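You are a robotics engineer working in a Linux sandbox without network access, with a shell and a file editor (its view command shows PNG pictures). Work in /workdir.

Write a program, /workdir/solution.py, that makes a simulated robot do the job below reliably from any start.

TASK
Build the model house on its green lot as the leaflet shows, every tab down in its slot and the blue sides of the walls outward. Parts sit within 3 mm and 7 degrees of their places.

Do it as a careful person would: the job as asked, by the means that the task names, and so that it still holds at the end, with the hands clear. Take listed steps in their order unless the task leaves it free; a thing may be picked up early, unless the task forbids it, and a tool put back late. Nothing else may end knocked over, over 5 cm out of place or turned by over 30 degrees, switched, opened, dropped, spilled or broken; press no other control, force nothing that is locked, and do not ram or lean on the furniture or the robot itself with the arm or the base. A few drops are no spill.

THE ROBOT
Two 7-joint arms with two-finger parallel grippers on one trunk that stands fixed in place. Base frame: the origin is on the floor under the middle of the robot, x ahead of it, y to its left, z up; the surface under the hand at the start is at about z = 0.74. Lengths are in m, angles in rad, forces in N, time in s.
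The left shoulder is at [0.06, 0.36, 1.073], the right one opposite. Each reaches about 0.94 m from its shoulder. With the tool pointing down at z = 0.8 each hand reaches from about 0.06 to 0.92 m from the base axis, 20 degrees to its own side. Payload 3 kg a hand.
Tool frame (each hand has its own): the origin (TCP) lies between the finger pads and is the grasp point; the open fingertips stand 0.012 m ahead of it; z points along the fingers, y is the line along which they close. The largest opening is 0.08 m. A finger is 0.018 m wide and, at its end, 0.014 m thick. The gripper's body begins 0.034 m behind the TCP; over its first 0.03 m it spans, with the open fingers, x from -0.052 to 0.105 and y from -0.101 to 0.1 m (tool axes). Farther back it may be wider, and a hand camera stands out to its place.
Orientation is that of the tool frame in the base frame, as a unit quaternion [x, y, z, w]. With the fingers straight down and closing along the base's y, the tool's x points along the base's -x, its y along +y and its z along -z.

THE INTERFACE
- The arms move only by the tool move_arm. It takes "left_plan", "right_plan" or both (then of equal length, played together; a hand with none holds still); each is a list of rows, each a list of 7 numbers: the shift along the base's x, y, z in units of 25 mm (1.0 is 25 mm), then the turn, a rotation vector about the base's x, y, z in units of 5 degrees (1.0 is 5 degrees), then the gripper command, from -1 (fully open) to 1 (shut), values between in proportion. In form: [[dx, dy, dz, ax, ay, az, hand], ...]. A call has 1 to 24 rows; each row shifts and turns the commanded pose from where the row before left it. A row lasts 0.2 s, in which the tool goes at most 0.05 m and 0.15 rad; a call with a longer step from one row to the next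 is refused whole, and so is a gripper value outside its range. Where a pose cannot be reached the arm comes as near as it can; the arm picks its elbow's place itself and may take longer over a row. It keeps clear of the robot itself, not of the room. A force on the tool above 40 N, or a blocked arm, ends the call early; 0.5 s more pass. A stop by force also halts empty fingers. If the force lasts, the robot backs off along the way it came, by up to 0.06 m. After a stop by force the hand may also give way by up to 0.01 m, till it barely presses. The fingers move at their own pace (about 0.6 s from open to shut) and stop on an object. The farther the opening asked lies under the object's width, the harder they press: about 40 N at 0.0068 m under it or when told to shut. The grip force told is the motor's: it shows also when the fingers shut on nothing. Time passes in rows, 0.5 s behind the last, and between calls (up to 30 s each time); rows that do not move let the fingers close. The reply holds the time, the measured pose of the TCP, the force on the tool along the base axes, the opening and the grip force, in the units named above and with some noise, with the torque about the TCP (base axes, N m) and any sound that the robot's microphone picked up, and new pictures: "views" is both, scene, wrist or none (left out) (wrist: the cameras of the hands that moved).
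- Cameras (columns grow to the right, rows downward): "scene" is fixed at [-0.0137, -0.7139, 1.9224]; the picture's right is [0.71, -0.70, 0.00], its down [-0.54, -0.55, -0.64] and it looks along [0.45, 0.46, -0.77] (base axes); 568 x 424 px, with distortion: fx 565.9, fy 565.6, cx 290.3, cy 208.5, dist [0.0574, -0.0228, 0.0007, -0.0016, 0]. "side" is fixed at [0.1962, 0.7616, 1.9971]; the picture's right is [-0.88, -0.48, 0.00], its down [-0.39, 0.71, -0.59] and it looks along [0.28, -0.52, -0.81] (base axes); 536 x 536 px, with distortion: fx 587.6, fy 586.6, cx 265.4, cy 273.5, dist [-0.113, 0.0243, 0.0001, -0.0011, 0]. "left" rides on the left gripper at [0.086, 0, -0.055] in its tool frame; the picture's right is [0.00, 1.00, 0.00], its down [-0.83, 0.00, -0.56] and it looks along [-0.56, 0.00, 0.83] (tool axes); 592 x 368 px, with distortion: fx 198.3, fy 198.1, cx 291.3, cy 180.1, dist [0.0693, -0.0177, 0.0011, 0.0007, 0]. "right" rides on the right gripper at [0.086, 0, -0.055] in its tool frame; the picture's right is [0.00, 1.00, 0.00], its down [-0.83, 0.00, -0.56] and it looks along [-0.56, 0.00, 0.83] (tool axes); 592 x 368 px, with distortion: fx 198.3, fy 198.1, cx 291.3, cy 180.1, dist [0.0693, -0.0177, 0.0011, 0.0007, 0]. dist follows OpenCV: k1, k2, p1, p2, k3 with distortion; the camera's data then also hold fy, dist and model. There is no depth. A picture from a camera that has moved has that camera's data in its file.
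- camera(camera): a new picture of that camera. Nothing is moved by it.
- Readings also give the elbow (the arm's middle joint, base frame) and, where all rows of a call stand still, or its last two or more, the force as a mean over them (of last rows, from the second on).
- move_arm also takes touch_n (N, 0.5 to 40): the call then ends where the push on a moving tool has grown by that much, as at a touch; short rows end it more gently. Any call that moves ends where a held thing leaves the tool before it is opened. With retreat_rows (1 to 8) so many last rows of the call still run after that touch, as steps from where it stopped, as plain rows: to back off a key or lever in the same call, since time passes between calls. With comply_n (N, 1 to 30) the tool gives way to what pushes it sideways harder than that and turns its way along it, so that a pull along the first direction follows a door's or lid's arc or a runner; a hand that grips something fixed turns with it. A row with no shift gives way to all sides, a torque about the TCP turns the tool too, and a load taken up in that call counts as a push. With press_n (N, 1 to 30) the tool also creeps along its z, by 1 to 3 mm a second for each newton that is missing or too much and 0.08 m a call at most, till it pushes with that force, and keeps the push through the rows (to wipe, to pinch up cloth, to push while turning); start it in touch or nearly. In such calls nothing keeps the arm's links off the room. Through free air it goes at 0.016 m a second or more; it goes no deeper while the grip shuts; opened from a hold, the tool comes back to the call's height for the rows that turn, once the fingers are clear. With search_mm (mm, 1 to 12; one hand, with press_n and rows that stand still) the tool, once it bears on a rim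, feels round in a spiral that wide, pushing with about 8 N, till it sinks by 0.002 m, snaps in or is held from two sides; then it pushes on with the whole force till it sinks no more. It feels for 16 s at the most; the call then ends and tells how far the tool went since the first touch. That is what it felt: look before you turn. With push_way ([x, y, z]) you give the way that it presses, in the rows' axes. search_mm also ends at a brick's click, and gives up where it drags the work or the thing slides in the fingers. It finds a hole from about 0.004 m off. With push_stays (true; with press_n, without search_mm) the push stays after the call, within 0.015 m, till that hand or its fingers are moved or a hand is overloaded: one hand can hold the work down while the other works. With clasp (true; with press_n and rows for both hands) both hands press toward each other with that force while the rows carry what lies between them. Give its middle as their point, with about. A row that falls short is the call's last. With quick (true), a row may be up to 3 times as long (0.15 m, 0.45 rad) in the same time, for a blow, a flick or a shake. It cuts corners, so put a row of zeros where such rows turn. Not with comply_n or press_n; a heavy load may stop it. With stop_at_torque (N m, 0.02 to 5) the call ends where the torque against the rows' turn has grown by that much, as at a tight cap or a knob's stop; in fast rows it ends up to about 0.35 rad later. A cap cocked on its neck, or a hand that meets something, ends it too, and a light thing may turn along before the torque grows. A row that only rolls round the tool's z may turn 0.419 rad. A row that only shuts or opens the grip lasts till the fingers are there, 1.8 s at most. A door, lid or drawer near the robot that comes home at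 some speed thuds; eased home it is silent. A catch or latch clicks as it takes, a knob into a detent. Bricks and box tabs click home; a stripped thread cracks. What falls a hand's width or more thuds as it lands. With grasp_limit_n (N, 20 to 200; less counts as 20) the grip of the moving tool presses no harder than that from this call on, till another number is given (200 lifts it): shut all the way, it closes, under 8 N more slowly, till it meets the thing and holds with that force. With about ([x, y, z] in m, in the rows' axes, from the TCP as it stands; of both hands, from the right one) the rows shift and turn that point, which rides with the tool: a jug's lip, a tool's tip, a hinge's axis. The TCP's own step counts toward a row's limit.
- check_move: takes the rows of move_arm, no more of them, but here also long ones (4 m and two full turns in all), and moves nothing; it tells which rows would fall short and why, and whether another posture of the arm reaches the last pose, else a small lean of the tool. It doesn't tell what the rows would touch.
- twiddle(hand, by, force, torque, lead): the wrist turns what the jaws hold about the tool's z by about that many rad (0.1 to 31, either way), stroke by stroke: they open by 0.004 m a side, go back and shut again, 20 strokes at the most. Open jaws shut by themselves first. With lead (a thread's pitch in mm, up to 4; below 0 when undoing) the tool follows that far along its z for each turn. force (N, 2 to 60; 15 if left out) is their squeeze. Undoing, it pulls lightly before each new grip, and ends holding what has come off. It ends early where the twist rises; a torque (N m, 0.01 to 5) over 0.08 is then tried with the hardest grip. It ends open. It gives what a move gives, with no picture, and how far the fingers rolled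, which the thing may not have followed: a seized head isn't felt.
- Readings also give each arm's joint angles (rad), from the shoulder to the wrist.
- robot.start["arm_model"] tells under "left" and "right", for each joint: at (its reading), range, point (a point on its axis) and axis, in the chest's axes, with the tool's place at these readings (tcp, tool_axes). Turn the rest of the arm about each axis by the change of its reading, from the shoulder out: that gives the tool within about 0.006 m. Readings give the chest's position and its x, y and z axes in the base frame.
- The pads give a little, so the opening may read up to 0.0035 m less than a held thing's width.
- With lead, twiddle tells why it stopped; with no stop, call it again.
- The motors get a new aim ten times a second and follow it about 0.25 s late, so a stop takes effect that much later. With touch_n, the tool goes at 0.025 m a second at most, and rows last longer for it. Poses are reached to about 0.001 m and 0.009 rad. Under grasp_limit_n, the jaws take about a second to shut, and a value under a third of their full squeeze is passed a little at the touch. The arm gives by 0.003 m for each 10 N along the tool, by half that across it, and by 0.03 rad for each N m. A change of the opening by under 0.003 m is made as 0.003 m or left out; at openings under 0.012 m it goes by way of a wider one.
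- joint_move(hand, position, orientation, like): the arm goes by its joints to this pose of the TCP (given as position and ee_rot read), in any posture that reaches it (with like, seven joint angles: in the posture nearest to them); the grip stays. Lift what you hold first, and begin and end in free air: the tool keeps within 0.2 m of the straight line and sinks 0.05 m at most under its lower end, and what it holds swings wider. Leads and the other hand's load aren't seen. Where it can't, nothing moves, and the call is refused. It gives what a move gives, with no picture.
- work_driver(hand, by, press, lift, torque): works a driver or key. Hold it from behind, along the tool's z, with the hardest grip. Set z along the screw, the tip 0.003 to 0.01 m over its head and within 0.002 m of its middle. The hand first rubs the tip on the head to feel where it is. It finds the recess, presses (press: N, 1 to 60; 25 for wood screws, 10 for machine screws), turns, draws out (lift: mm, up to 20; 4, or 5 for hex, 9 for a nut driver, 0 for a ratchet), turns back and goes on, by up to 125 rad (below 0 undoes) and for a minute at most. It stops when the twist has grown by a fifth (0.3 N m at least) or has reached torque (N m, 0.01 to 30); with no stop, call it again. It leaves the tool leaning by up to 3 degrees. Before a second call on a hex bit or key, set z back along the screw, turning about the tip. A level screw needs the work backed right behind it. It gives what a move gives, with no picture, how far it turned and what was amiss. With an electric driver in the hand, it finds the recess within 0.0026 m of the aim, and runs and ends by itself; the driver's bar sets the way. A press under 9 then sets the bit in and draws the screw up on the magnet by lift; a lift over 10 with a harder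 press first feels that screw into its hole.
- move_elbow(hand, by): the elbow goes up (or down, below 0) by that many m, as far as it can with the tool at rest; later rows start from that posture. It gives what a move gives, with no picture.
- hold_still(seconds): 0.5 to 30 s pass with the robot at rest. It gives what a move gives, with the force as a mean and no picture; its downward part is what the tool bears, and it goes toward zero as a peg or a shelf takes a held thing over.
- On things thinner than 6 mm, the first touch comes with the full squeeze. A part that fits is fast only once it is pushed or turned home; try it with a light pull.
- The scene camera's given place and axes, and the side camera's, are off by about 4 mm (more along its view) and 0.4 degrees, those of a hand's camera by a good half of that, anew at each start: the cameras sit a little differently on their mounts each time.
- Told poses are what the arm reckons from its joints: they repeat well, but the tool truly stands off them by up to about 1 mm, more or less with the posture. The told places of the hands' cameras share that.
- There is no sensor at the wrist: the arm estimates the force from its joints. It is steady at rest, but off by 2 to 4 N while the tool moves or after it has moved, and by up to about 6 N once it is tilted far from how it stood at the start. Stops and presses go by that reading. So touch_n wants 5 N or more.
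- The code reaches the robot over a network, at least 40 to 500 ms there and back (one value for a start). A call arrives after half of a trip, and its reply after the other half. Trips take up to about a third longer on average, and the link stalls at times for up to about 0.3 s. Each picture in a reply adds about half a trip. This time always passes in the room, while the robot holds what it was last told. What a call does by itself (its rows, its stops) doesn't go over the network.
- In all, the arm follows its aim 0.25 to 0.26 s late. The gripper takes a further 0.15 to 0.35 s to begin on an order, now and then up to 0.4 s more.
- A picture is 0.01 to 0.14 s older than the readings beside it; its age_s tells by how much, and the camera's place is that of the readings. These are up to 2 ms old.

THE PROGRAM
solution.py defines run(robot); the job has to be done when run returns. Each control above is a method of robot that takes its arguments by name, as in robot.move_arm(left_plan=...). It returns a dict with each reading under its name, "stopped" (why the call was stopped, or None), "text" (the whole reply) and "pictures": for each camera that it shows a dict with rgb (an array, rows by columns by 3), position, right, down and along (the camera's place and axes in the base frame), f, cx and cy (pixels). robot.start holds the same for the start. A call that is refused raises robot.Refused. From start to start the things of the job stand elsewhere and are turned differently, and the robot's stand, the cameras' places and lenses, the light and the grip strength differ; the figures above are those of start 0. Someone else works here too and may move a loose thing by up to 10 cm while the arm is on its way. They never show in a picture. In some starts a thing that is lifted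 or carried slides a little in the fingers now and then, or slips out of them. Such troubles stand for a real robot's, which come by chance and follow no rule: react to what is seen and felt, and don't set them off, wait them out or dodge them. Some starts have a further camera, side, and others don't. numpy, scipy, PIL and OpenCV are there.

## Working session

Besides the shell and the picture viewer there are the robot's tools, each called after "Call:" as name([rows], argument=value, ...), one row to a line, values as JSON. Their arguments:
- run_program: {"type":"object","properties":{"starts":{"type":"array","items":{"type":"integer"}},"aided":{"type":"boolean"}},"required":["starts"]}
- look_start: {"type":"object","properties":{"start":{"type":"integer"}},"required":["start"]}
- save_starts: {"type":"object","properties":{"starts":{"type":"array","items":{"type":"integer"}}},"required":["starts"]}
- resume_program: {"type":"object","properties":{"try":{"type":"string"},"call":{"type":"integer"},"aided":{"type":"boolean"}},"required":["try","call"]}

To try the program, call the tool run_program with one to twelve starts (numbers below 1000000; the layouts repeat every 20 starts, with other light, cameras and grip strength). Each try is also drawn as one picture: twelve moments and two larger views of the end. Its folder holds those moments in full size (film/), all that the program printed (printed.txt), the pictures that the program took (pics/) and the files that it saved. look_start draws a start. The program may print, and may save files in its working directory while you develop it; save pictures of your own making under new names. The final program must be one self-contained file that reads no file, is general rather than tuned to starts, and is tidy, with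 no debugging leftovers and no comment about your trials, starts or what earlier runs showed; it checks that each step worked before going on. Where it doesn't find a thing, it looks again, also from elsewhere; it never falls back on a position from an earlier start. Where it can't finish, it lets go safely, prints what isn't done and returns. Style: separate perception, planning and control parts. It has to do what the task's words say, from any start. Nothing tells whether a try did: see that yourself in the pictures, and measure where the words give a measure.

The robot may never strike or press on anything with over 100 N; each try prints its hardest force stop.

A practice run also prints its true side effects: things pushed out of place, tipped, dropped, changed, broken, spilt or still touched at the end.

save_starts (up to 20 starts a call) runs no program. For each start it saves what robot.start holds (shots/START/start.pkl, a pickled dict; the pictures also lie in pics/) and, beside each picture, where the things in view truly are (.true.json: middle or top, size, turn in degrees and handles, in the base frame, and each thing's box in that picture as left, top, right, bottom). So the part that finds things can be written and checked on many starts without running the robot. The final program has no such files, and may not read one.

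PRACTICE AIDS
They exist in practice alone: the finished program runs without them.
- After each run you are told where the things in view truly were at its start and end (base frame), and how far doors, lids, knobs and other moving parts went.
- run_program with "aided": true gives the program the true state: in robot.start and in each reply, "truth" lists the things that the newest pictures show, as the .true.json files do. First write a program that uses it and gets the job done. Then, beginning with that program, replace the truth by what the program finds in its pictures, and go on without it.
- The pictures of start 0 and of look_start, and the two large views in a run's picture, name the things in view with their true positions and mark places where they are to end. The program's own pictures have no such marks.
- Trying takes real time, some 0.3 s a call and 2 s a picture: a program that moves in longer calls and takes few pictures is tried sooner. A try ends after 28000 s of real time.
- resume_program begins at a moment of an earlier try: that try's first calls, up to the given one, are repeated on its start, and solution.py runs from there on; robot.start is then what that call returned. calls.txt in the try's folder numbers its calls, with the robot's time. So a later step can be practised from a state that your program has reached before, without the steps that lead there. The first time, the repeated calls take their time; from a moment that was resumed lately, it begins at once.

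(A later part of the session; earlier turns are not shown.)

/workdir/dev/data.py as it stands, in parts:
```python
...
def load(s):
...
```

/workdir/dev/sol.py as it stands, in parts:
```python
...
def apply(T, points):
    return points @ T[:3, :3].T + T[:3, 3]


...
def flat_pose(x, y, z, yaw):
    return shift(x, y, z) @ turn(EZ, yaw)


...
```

View /workdir/runs/030_start212/film.png

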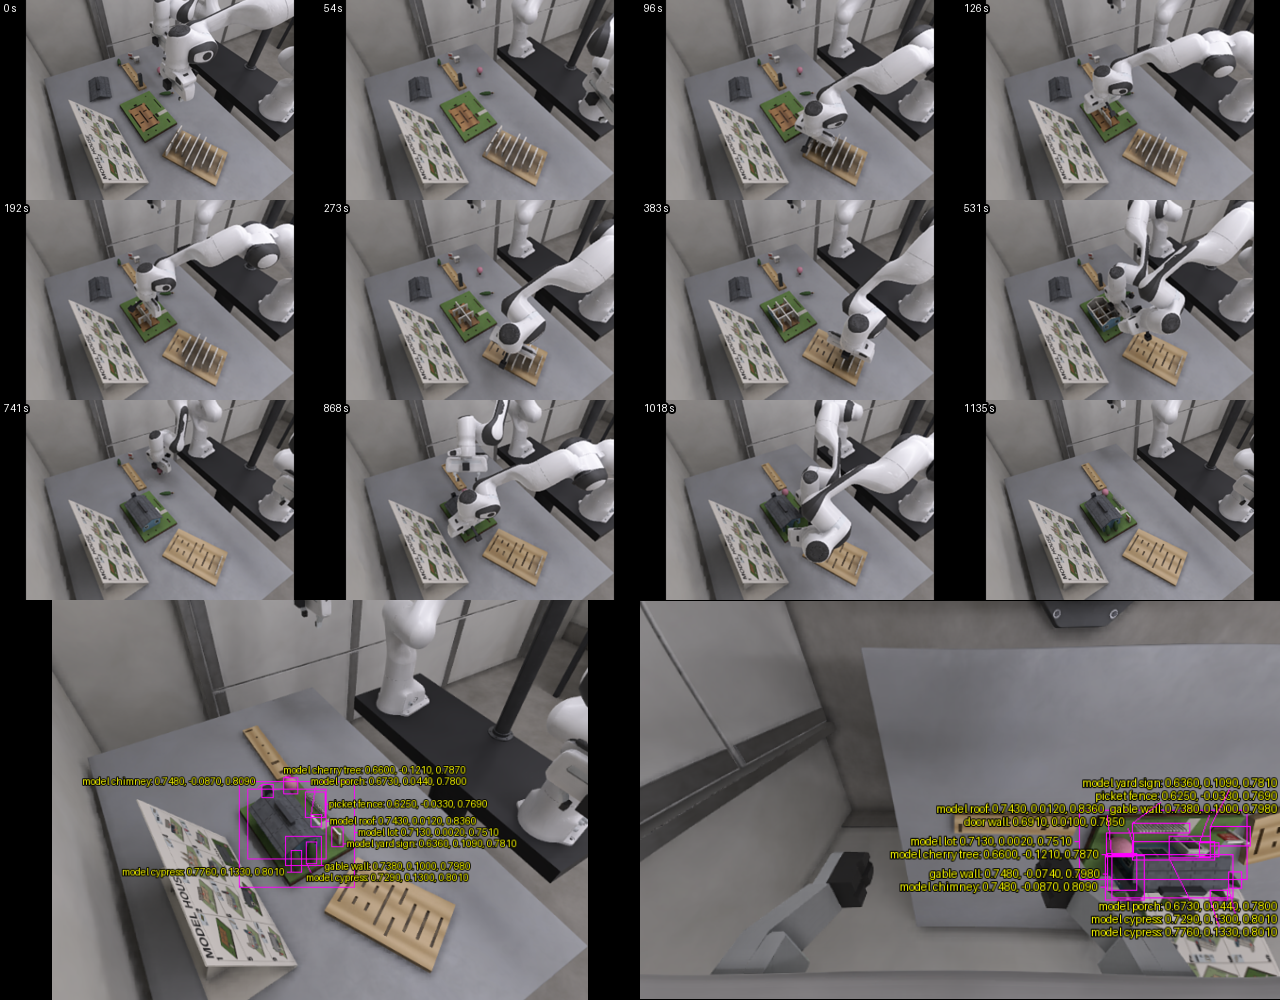

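```bash
mkdir -p /workdir/v; cd /workdir/dev; cat > ends030.txt <<'E'
210: model lot middle [0.598, -0.028, 0.751], turned 1.0 degrees; notched hall wall middle [0.588, 0.002, 0.783], turned 1.0 degrees; cross wall middle [0.556, 0.001, 0.783], turned -89.0 degrees; cross wall middle [0.62, 0.002, 0.783], turned -89.0 degrees; window wall middle [0.587, 0.054, 0.785], turned -179.0 degrees; door wall middle [0.589, -0.05, 0.785], turned 1.0 degrees; gable wall middle [0.501, 0.0, 0.798], turned -89.0 degrees; gable wall middle [0.675, 0.004, 0.798], turned 91.0 degrees; picket fence middle [0.63, -0.117, 0.769], turned 1.0 degrees; model chimney middle [0.688, 0.004, 0.809], turned 1.0 degrees; model porch middle [0.554, -0.067, 0.78], turned -179.0 degrees; model cypress middle [0.469, 0.039, 0.801], turned 146.0 degrees; model cypress middle [0.47, -0.009, 0.801], turned -86.0 degrees; model cherry tree middle [0.719, -0.086, 0.787], turned 7.0 degrees; model yard sign middle [0.489, -0.102, 0.781], turned 1.0 degrees; model roof middle [0.589, 0.002, 0.836], turned 1.0 degrees
211: model lot middle [0.696, 0.084, 0.751], turned 10.0 degrees; notched hall wall middle [0.681, 0.112, 0.783], turned 10.0 degrees; cross wall middle [0.65, 0.107, 0.783], turned -80.0 degrees; cross wall middle [0.713, 0.118, 0.783], turned -80.0 degrees; window wall middle [0.672, 0.163, 0.785], turned -170.0 degrees; door wall middle [0.69, 0.061, 0.785], turned 10.0 degrees; gable wall middle [0.595, 0.097, 0.798], turned -80.0 degrees; gable wall middle [0.767, 0.127, 0.798], turned 100.0 degrees; picket fence middle [0.741, 0.001, 0.769], turned 10.0 degrees; model chimney middle [0.78, 0.129, 0.809], turned -170.0 degrees; model porch middle [0.658, 0.039, 0.78], turned 10.0 degrees; model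 cypress middle [0.566, 0.084, 0.801], turned -70.0 degrees; model cypress middle [0.558, 0.131, 0.801], turned 52.0 degrees; model cherry tree middle [0.825, 0.045, 0.787], turned -172.0 degrees; model yard sign middle [0.599, -0.006, 0.781], turned 10.0 degrees; model roof middle [0.681, 0.112, 0.836], turned 10.0 degrees
212: model lot middle [0.713, 0.002, 0.751], turned -87.0 degrees; notched hall wall middle [0.743, 0.013, 0.783], turned 93.0 degrees; cross wall middle [0.741, 0.045, 0.783], turned -177.0 degrees; door wall middle [0.691, 0.01, 0.785], turned -87.0 degrees; gable wall middle [0.738, 0.1, 0.798], turned -177.0 degrees; gable wall middle [0.748, -0.074, 0.798], turned 3.0 degrees; picket fence middle [0.625, -0.033, 0.769], turned -87.0 degrees; model chimney middle [0.748, -0.087, 0.809], turned -87.0 degrees; model porch middle [0.673, 0.044, 0.78], turned -87.0 degrees; model cypress middle [0.729, 0.13, 0.801], turned -151.0 degrees; model cypress middle [0.776, 0.133, 0.801], turned 75.0 degrees; model cherry tree middle [0.66, -0.121, 0.787], turned -179.0 degrees; model yard sign middle [0.636, 0.109, 0.781], turned -87.0 degrees; model roof middle [0.743, 0.012, 0.836], turned -87.0 degrees
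213: model lot middle [0.569, 0.058, 0.751], turned 178.0 degrees; notched hall wall middle [0.578, 0.028, 0.783], turned -2.0 degrees; cross wall middle [0.61, 0.027, 0.783], turned -92.0 degrees; cross wall middle [0.546, 0.029, 0.783], turned -92.0 degrees; window wall middle [0.576, -0.024, 0.785], turned -2.0 degrees; door wall middle [0.58, 0.08, 0.785], turned 178.0 degrees; gable wall middle [0.665, 0.025, 0.798], turned 88.0 degrees; gable wall middle [0.49, 0.031, 0.798], turned -92.0 degrees; picket fence middle [0.542, 0.149, 0.769], turned -2.0 degrees; model chimney middle [0.477, 0.031, 0.809], turned 178.0 degrees; model porch middle [0.615, 0.094, 0.78], turned -2.0 degrees; model cypress middle [0.696, 0.032, 0.801], turned -56.0 degrees; model cypress middle [0.694, -0.016, 0.801], turned 97.0 degrees; model cherry tree middle [0.45, 0.122, 0.787], turned 180.0 degrees; model yard sign middle [0.682, 0.126, 0.781], turned 178.0 degrees; model roof middle [0.577, 0.028, 0.836], turned 178.0 degrees
214: model lot middle [0.697, 0.054, 0.751], turned -97.0 degrees; notched hall wall middle [0.728, 0.06, 0.783], turned -97.0 degrees; cross wall middle [0.732, 0.092, 0.783], turned -7.0 degrees; cross wall middle [0.724, 0.028, 0.783], turned 173.0 degrees; window wall middle [0.779, 0.053, 0.785], turned 83.0 degrees; door wall middle [0.676, 0.066, 0.785], turned -97.0 degrees; gable wall middle [0.738, 0.147, 0.799], turned 173.0 degrees; gable wall middle [0.717, -0.027, 0.798], turned -7.0 degrees; picket fence middle [0.604, 0.035, 0.769], turned -97.0 degrees; model chimney middle [0.715, -0.04, 0.809], turned -97.0 degrees; model porch middle [0.664, 0.103, 0.78], turned -97.0 degrees; model cypress middle [0.782, 0.173, 0.801], turned -11.0 degrees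; model cypress middle [0.734, 0.178, 0.801], turned -11.0 degrees; model cherry tree middle [0.623, -0.058, 0.787], turned -173.0 degrees; model yard sign middle [0.639, 0.173, 0.781], turned -97.0 degrees; model roof middle [0.728, 0.061, 0.836], turned -97.0 degrees
215: model lot middle [0.589, -0.037, 0.751], turned -17.0 degrees; notched hall wall middle [0.588, -0.005, 0.783], turned -17.0 degrees; cross wall middle [0.557, 0.003, 0.783], turned -107.0 degrees; cross wall middle [0.619, -0.015, 0.783], turned -107.0 degrees; window wall middle [0.603, 0.044, 0.785], turned 163.0 degrees; door wall middle [0.573, -0.055, 0.785], turned -17.0 degrees; gable wall middle [0.505, 0.02, 0.798], turned -107.0 degrees; gable wall middle [0.671, -0.03, 0.798], turned 73.0 degrees; picket fence middle [0.592, -0.132, 0.769], turned -16.0 degrees; model chimney middle [0.684, -0.034, 0.809], turned -16.0 degrees; model porch middle [0.535, -0.061, 0.78], turned -16.0 degrees; model cypress middle [0.473, 0.021, 0.801], turned -133.0 degrees; model cypress middle [0.487, 0.067, 0.801], turned 98.0 degrees; model cherry tree middle [0.687, -0.129, 0.787], turned 173.0 degrees; model yard sign middle [0.462, -0.074, 0.781], turned -17.0 degrees; model roof middle [0.588, -0.005, 0.836], turned -17.0 degrees
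216: model lot middle [0.713, 0.061, 0.751], turned -179.0 degrees; notched hall wall middle [0.723, 0.031, 0.783], turned 1.0 degrees; cross wall middle [0.755, 0.032, 0.783], turned 91.0 degrees; cross wall middle [0.691, 0.031, 0.783], turned -89.0 degrees; window wall middle [0.725, -0.021, 0.785], turned 1.0 degrees; door wall middle [0.722, 0.083, 0.785], turned -179.0 degrees; gable wall middle [0.81, 0.032, 0.798], turned 91.0 degrees; gable wall middle [0.636, 0.029, 0.798], turned -89.0 degrees; picket fence middle [0.681, 0.15, 0.769], turned 1.0 degrees; model chimney middle [0.623, 0.029, 0.809], turned -178.0 degrees; model porch middle [0.757, 0.099, 0.78], turned 1.0 degrees; model cypress middle [0.841, 0.042, 0.801], turned -97.0 degrees; model cypress middle [0.842, -0.007, 0.801], turned -2.0 degrees; model cherry tree middle [0.592, 0.119, 0.787], turned 80.0 degrees; model yard sign middle [0.822, 0.135, 0.781], turned -179.0 degrees; model roof middle [0.724, 0.031, 0.836], turned -179.0 degrees
217: model lot middle [0.679, 0.013, 0.751], turned 174.0 degrees; notched hall wall middle [0.686, -0.017, 0.783], turned -6.0 degrees; cross wall middle [0.718, -0.02, 0.783], turned -95.0 degrees; cross wall middle [0.655, -0.014, 0.783], turned -96.0 degrees; window wall middle [0.682, -0.069, 0.785], turned -6.0 degrees; door wall middle [0.692, 0.035, 0.785], turned 174.0 degrees; gable wall middle [0.773, -0.026, 0.798], turned 84.0 degrees; gable wall middle [0.6, -0.009, 0.798], turned -95.0 degrees; picket fence middle [0.658, 0.106, 0.769], turned -6.0 degrees; model chimney middle [0.586, -0.007, 0.809], turned 174.0 degrees; model porch middle [0.728, 0.047, 0.78], turned 174.0 degrees; model cypress middle [0.8, -0.069, 0.801], turned -114.0 degrees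; model cypress middle [0.804, -0.021, 0.801], turned -130.0 degrees; model cherry tree middle [0.566, 0.085, 0.787], turned -83.0 degrees; model yard sign middle [0.797, 0.074, 0.781], turned 174.0 degrees; model roof middle [0.687, -0.017, 0.836], turned 174.0 degrees
218: model lot middle [0.646, -0.003, 0.751], turned -89.0 degrees; notched hall wall middle [0.676, 0.007, 0.783], turned -90.0 degrees; cross wall middle [0.676, 0.039, 0.783], turned 1.0 degrees; cross wall middle [0.677, -0.025, 0.783], turned 1.0 degrees; window wall middle [0.728, 0.008, 0.785], turned 90.0 degrees; door wall middle [0.624, 0.007, 0.785], turned -89.0 degrees; gable wall middle [0.676, 0.094, 0.798], turned -179.0 degrees; gable wall middle [0.677, -0.08, 0.798], turned 1.0 degrees; picket fence middle [0.557, -0.034, 0.769], turned -89.0 degrees; model chimney middle [0.677, -0.093, 0.809], turned -89.0 degrees; model porch middle [0.608, 0.042, 0.78], turned -89.0 degrees; model cypress middle [0.715, 0.125, 0.801], turned -19.0 degrees; model cypress middle [0.667, 0.125, 0.801], turned 147.0 degrees; model cherry tree middle [0.588, -0.124, 0.787], turned 141.0 degrees; model yard sign middle [0.573, 0.107, 0.781], turned -90.0 degrees; model roof middle [0.676, 0.007, 0.836], turned -89.0 degrees
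219: model lot middle [0.624, -0.078, 0.751], turned -166.0 degrees; notched hall wall middle [0.641, -0.104, 0.783], turned -166.0 degrees; cross wall middle [0.672, -0.097, 0.783], turned -76.0 degrees; cross wall middle [0.61, -0.113, 0.783], turned -76.0 degrees; window wall middle [0.654, -0.154, 0.785], turned 14.0 degrees; door wall middle [0.628, -0.054, 0.785], turned -166.0 degrees; gable wall middle [0.725, -0.083, 0.798], turned 104.0 degrees; gable wall middle [0.556, -0.126, 0.798], turned -76.0 degrees; picket fence middle [0.572, 0.002, 0.769], turned 14.0 degrees; model chimney middle [0.543, -0.129, 0.809], turned -166.0 degrees; model porch middle [0.658, -0.03, 0.78], turned 14.0 degrees; model cypress middle [0.753, -0.068, 0.801], turned -38.0 degrees; model cypress middle [0.765, -0.114, 0.801], turned 90.0 degrees; model cherry tree middle [0.493, -0.049, 0.787], turned 164.0 degrees; model yard sign middle [0.713, 0.019, 0.781], turned -166.0 degrees; model roof middle [0.64, -0.104, 0.836], turned -166.0 degrees
E
cat > ends.py <<'E'
"""ends.py FILE: measures pasted 'truly, at the end' lines against the places on the lot"""
import re,sys,numpy as np
import sol
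Z=dict(hall=.783,cross=.783,window=.785,door=.785,gable=.798,fence=.769,chimney=.809,porch=.780,cypress=.801,cherry=.787,sign=.781,roof=.836)
for line in open(sys.argv[1]):
    tag,rest=line.split(':',1)
    it=[(n.strip(),np.array(eval(p)),float(a)) for n,p,a in re.findall(r'([a-z ]+) middle (\[[^\]]*\]), turned (\S+) deg',rest)]
    lot=next(i for i in it if 'lot' in i[0]); L=sol.flat_pose(*lot[1][:2],0,np.radians(lot[2]))
    rows=[];miss=[]
    for kind,at,_ in sol.LEAFLET_STEPS:
        key=kind.name.split()[0]; want=sol.apply(L@at,kind.body.middle); yaw=np.degrees(np.arctan2((L@at)[1,0],(L@at)[0,0]))
        c=[i for i in it if key in i[0] and np.linalg.norm(i[1][:2]-want[:2])<.02]
        if not c: miss.append(key); continue
        n,p,a=c[0]; per=360/len(kind.twins)
        rows.append((np.linalg.norm(p[:2]-want[:2])*1e3,abs(p[2]-Z[key])*1e3,0 if kind.is_round else abs((a-yaw+per/2)%per-per/2),key))
    w=[max(rows,key=lambda r:r[k]) for k in range(3)]
    print(tag,'parts',len(rows),'aside %.1f (%s)'%(w[0][0],w[0][3]),'height %.0f'%w[1][1],'turn %.0f'%w[2][2],'unlisted',miss)
E
python ends.py ends030.txt; ls ../runs/030_start212/pics | grep png | wc -l; ls ../runs/030_start212/pics | grep png | tail -8
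```

```text
210 parts 15 aside 1.5 (roof) height 0 turn 0 unlisted []
211 parts 15 aside 0.9 (cross) height 0 turn 0 unlisted []
212 parts 13 aside 1.7 (roof) height 0 turn 0 unlisted ['cross', 'window']
213 parts 15 aside 1.2 (cherry) height 0 turn 0 unlisted []
214 parts 15 aside 1.1 (window) height 1 turn 0 unlisted []
215 parts 15 aside 1.1 (cross) height 0 turn 1 unlisted []
216 parts 15 aside 1.1 (sign) height 0 turn 1 unlisted []
217 parts 15 aside 1.7 (window) height 0 turn 1 unlisted []
218 parts 15 aside 1.8 (gable) height 0 turn 1 unlisted []
219 parts 15 aside 1.7 (sign) height 0 turn 0 unlisted []
163
541_right.png
544_left.png
545_right.png
548_left.png
549_right.png
554_left.png
557_left.png
561_right.png
```

```bash
cd /workdir; python - <<'E'
import glob,json,numpy as np,cv2
# the program's own pictures of start 212 that look at the window wall's side, and into the house before the roof
fs=sorted(glob.glob('runs/030_start212/pics/*.png'))
print(len(fs)); j=json.load(open(fs[-1][:-4]+'.json')); print({k:v for k,v in j.items()})
for f in fs[-75:]:
    j=json.load(open(f[:-4]+'.json')); p=np.array(j['position']); a=np.array(j['along'])
    d=np.array([.76,.013,.79])-p
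    print(f.split('/')[-1],p.round(2),round(float(a@d/np.linalg.norm(d)),2),round(float(np.linalg.norm(d)),2))
E
```

```text
163
{'position': [0.7508, -0.149, 0.937], 'right': [-0.966, -0.2586, 0.0026], 'down': [-0.1417, 0.538, 0.831], 'along': [-0.2163, 0.8023, -0.5563], 'f': 198.3, 'cx': 291.3, 'cy': 180.1, 'fy': 198.1, 'dist': [0.0693, -0.0177, 0.0011, 0.0007, 0], 'model': 'radial', 'age_s': 0.04}
297_right.png [ 0.75 -0.29  0.95] 0.61 0.35
300_right.png [ 0.64 -0.31  0.95] 0.83 0.38
310_right.png [ 0.75 -0.19  0.93] 0.94 0.25
311_left.png [ 0.45 -0.01  0.94] 0.67 0.35
315_right.png [ 0.75 -0.17  0.91] 0.92 0.22
316_left.png [ 0.45 -0.01  0.94] 0.67 0.35
319_right.png [ 0.75 -0.17  0.96] 0.97 0.25
320_left.png [ 0.45 -0.01  0.94] 0.67 0.35
326_right.png [ 0.71 -0.11  0.97] 0.96 0.22
328_right.png [0.55 0.06 0.94] 1.0 0.26
332_left.png [0.71 0.18 0.94] 0.97 0.23
335_right.png [ 0.77 -0.38  0.91] 0.35 0.41
338_right.png [ 0.8  -0.25  0.91] -0.39 0.29
341_right.png [ 0.79 -0.36  0.85] 0.03 0.38
347_right.png [ 0.75 -0.42  0.91] 0.56 0.44
351_right.png [ 0.8  -0.23  0.91] -0.46 0.27
354_right.png [ 0.83 -0.45  0.87] 0.75 0.47
362_right.png [ 0.75 -0.08  0.94] 0.98 0.18
363_left.png [0.58 0.21 0.97] 0.83 0.32
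369_right.png [ 0.75 -0.08  0.9 ] 0.99 0.15
370_left.png [0.58 0.21 0.97] 0.83 0.32
373_right.png [ 0.75 -0.08  0.95] 0.98 0.18
374_left.png [0.58 0.21 0.97] 0.83 0.32
380_right.png [ 0.6  -0.36  0.9 ] 0.21 0.42
383_right.png [ 0.62 -0.19  0.86] -0.81 0.25
387_right.png [ 0.39 -0.29  0.9 ] 0.59 0.49
395_right.png [ 0.62 -0.19  0.89] 0.74 0.26
396_left.png [0.6  0.13 0.93] 0.72 0.24
400_right.png [ 0.62 -0.19  0.86] 0.68 0.26
401_left.png [0.6  0.13 0.93] 0.72 0.24
404_right.png [ 0.63 -0.19  0.91] 0.79 0.27
405_left.png [0.6  0.13 0.93] 0.72 0.24
411_right.png [ 0.66 -0.68  0.9 ] 0.9 0.71
413_right.png [ 0.59 -0.47  0.92] -0.12 0.53
416_right.png [ 0.64 -0.61  0.86] 0.64 0.64
425_left.png [ 0.53 -0.15  0.96] 0.38 0.32
426_right.png [ 0.63 -0.26  0.94] 0.69 0.34
438_left.png [0.77 0.23 0.89] 0.9 0.24
439_right.png [ 0.64 -0.1   1.01] 0.84 0.27
443_left.png [0.77 0.23 0.86] 0.87 0.22
444_right.png [ 0.64 -0.1   1.01] 0.84 0.27
448_left.png [0.77 0.23 0.91] 0.93 0.25
449_right.png [ 0.64 -0.1   1.01] 0.84 0.27
452_right.png [ 0.62 -0.18  0.9 ] 0.35 0.26
454_right.png [ 0.64 -0.02  0.9 ] -0.22 0.17
458_right.png [ 0.45 -0.05  0.87] 0.59 0.33
468_left.png [ 0.59 -0.09  0.89] -0.3 0.22
469_right.png [ 0.62 -0.33  0.82] 0.66 0.38
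480_left.png [0.7  0.23 0.88] 0.9 0.24
481_right.png [ 0.59 -0.1   1.01] 0.84 0.3
487_left.png [0.7  0.22 0.86] 0.87 0.23
488_right.png [ 0.59 -0.1   1.01] 0.84 0.3
491_left.png [0.7  0.23 0.9 ] 0.94 0.25
492_right.png [ 0.59 -0.1   1.01] 0.84 0.3
495_right.png [ 0.56 -0.68  0.91] 0.88 0.74
497_right.png [ 0.53 -0.46  0.94] -0.3 0.54
500_right.png [ 0.5  -0.61  0.87] 0.6 0.68
510_right.png [0.55 0.1  0.87] 0.74 0.24
511_left.png [0.76 0.34 0.9 ] 0.87 0.34
515_right.png [0.55 0.1  0.85] 0.67 0.23
516_left.png [0.76 0.34 0.9 ] 0.87 0.34
519_right.png [0.55 0.1  0.89] 0.78 0.25
520_left.png [0.76 0.34 0.9 ] 0.87 0.34
524_left.png [0.66 0.54 0.91] 0.57 0.55
526_left.png [0.48 0.5  0.94] 0.77 0.58
530_left.png [0.49 0.41 0.88] 0.21 0.49
540_left.png [0.61 0.05 0.87] 0.6 0.18
541_right.png [ 0.81 -0.22  0.98] 0.85 0.31
544_left.png [0.61 0.05 0.85] 0.54 0.17
545_right.png [ 0.81 -0.22  0.98] 0.85 0.31
548_left.png [0.61 0.05 0.89] 0.66 0.19
549_right.png [ 0.81 -0.22  0.98] 0.85 0.31
554_left.png [0.63 0.16 0.94] 0.98 0.25
557_left.png [ 0.56 -0.07  0.94] 1.0 0.26
561_right.png [ 0.75 -0.15  0.94] 0.96 0.22
```

```bash
cd /workdir; python - <<'E'
import glob,cv2,numpy as np
def crop(f,s=2.0):
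    im=cv2.imread(f); im=im[60:330,140:450]; return cv2.resize(im,None,fx=s,fy=s,interpolation=cv2.INTER_CUBIC)
d='runs/030_start212/pics/'
t=[crop(d+n+'.png') for n in('326_right','328_right','332_left','561_right')]
cv2.imwrite('v/a.png',np.vstack([np.hstack(t[:2]),np.hstack(t[2:])]))
tiles=[]
for r in sorted(glob.glob('runs/030_start*')):
    f=sorted(glob.glob(r+'/pics/*.png'))[-2]; im=crop(f,1.25); cv2.putText(im,r[-3:],(4,18),0,.6,(0,255,255),2); tiles.append(im)
tiles+=[tiles[0]*0]*2
cv2.imwrite('v/b.png',np.vstack([np.hstack(tiles[i:i+4]) for i in(0,4,8)]))
E
```

```text
(no output)
```

View /workdir/v/a.png

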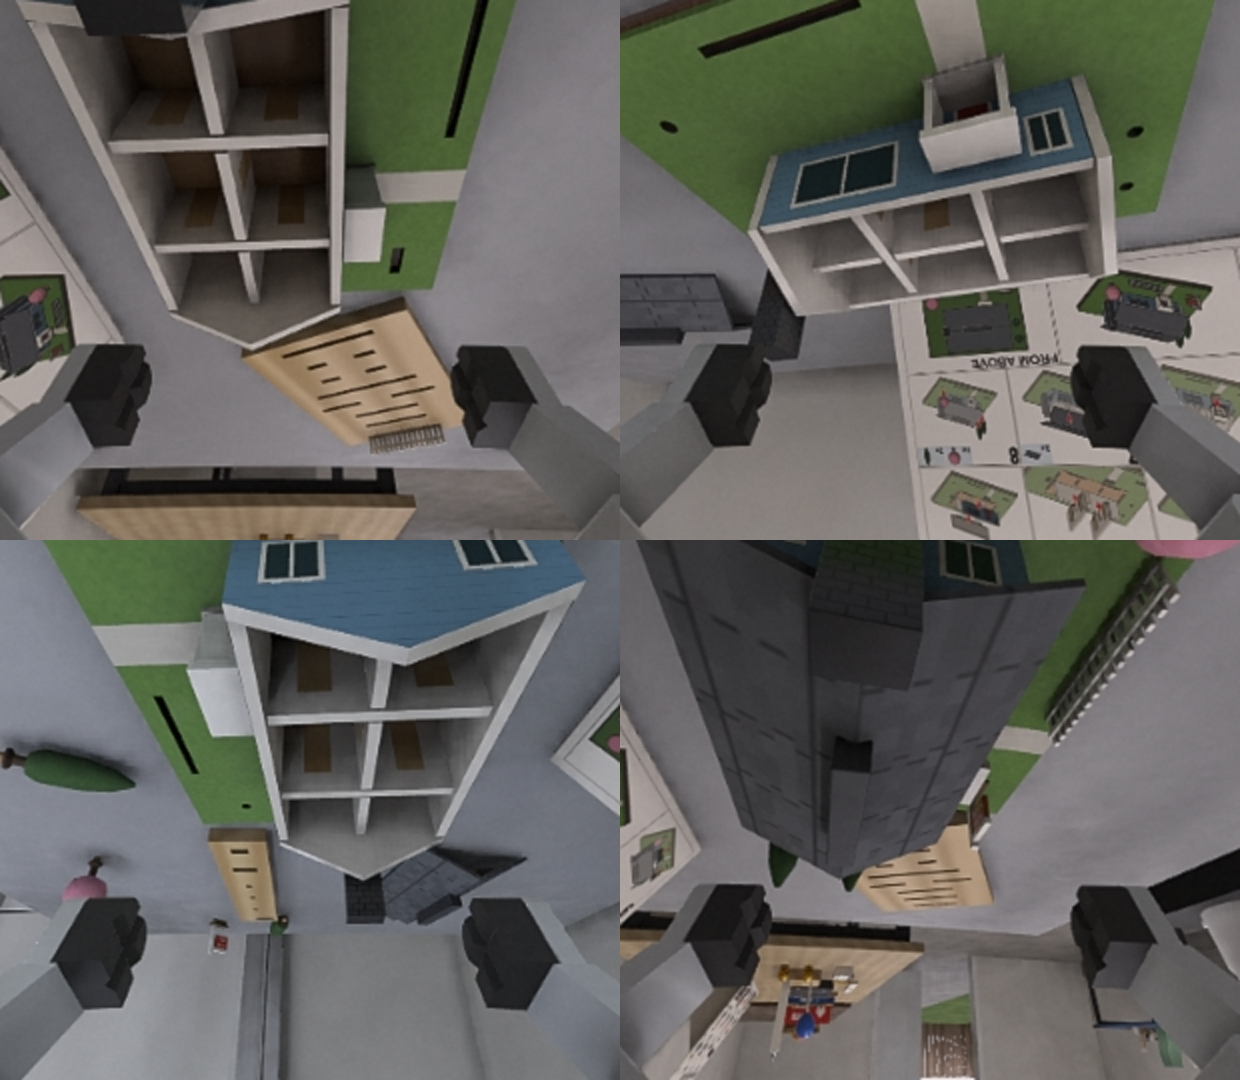

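View /workdir/v/b.png

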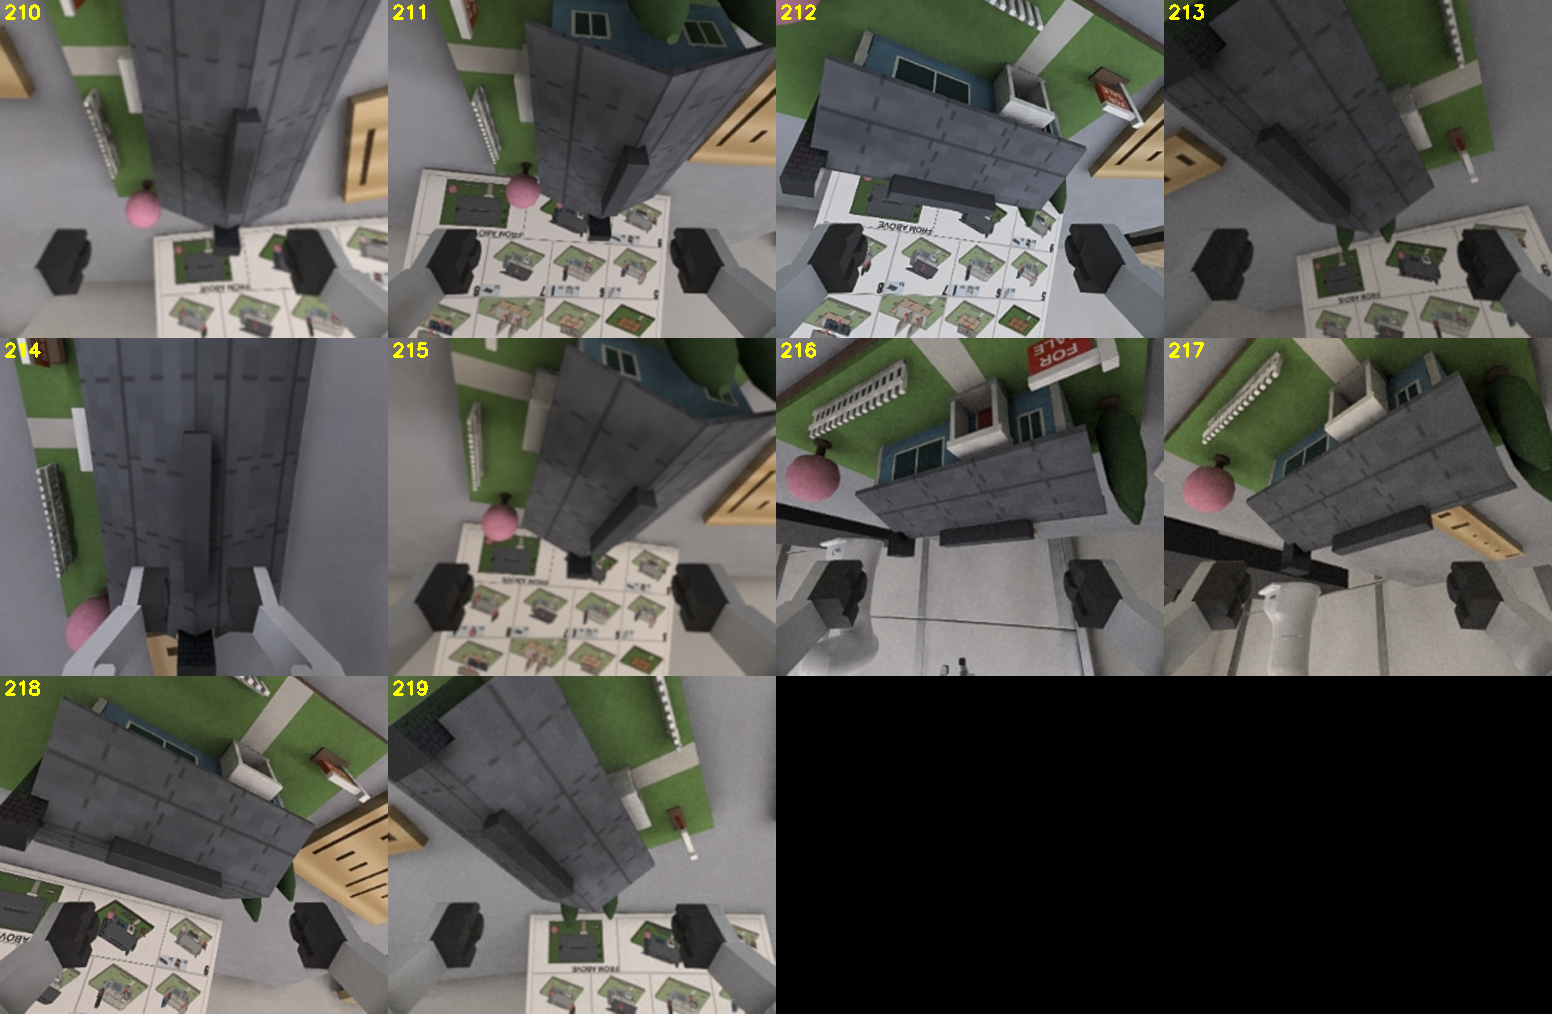

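```bash
cd /workdir; md5sum solution.py; sed -n 1,40p solution.py; grep -n "#" solution.py | grep -v "====" | cut -c1-150; grep -n "print(\|open(\|pickle\|truth\|aided\|import " solution.py
```

```text
c8ee18e233055f00d5a9e8f4de7aaaf0  solution.py
"""Builds the model house on its lot with two arms.

Sections: geometry, the kit, perception, planning, control, the job.
Poses are 4 x 4 matrices in the base frame, in metres; shapes are written in millimetres.
"""
import itertools
from functools import cached_property, lru_cache
from types import SimpleNamespace

import cv2
import numpy as np
from scipy.spatial import ConvexHull
from scipy.spatial.transform import Rotation

cv2.setNumThreads(1)

# =============================================================================================
# Geometry
# =============================================================================================

MM = 0.001
DEG = np.pi / 180
EX, EY, EZ = np.eye(3)


def unit(v):
    v = np.asarray(v, float)
    return v / np.maximum(np.linalg.norm(v, axis=-1, keepdims=True), 1e-12)


def dot(a, b):
    return (a * b).sum(-1)


def pose(rotation=None, position=None):
    T = np.eye(4)
    if rotation is not None:
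        T[:3, :3] = rotation
    if position is not None:
        T[:3, 3] = position
18:# Geometry
222:# The kit: shapes, colours, grips and places
498:# The leaflet's steps in order: the part, its place on the lot, and the side (x, y in the lot's
499:# frame) from which it is brought in so that it does not graze its neighbours on the way down.
541:# The robot's own shape. The hand is in the tool frame; a finger's frame is on its pad; the wrist's
542:# z is the sixth joint's axis; a limb's z runs from its far joint back to its near one.
561:# Perception
564:# A colour is told relative to the table's: the logarithm of its brightness, and of its red and
565:# its blue over its green. Each paint is a mixture of (share, three means, three spreads).
590:# Colours are quantised on a scale that is finest near grey.
1414:# Planning
1615:    # Points on the gripper's leading surfaces; the last column tells which finger they ride with.
2244:# Control
2247:# Strides and swings per row of 0.2 s.
2457:# The job
6:import itertools
7:from functools import cached_property, lru_cache
8:from types import SimpleNamespace
10:import cv2
11:import numpy as np
12:from scipy.spatial import ConvexHull
13:from scipy.spatial.transform import Rotation
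2656:                print('setback:', setback)
2995:            print('stopped:', reason)
2997:    print('not done: ' + ', '.join(missing) if missing else 'the house is built')
```

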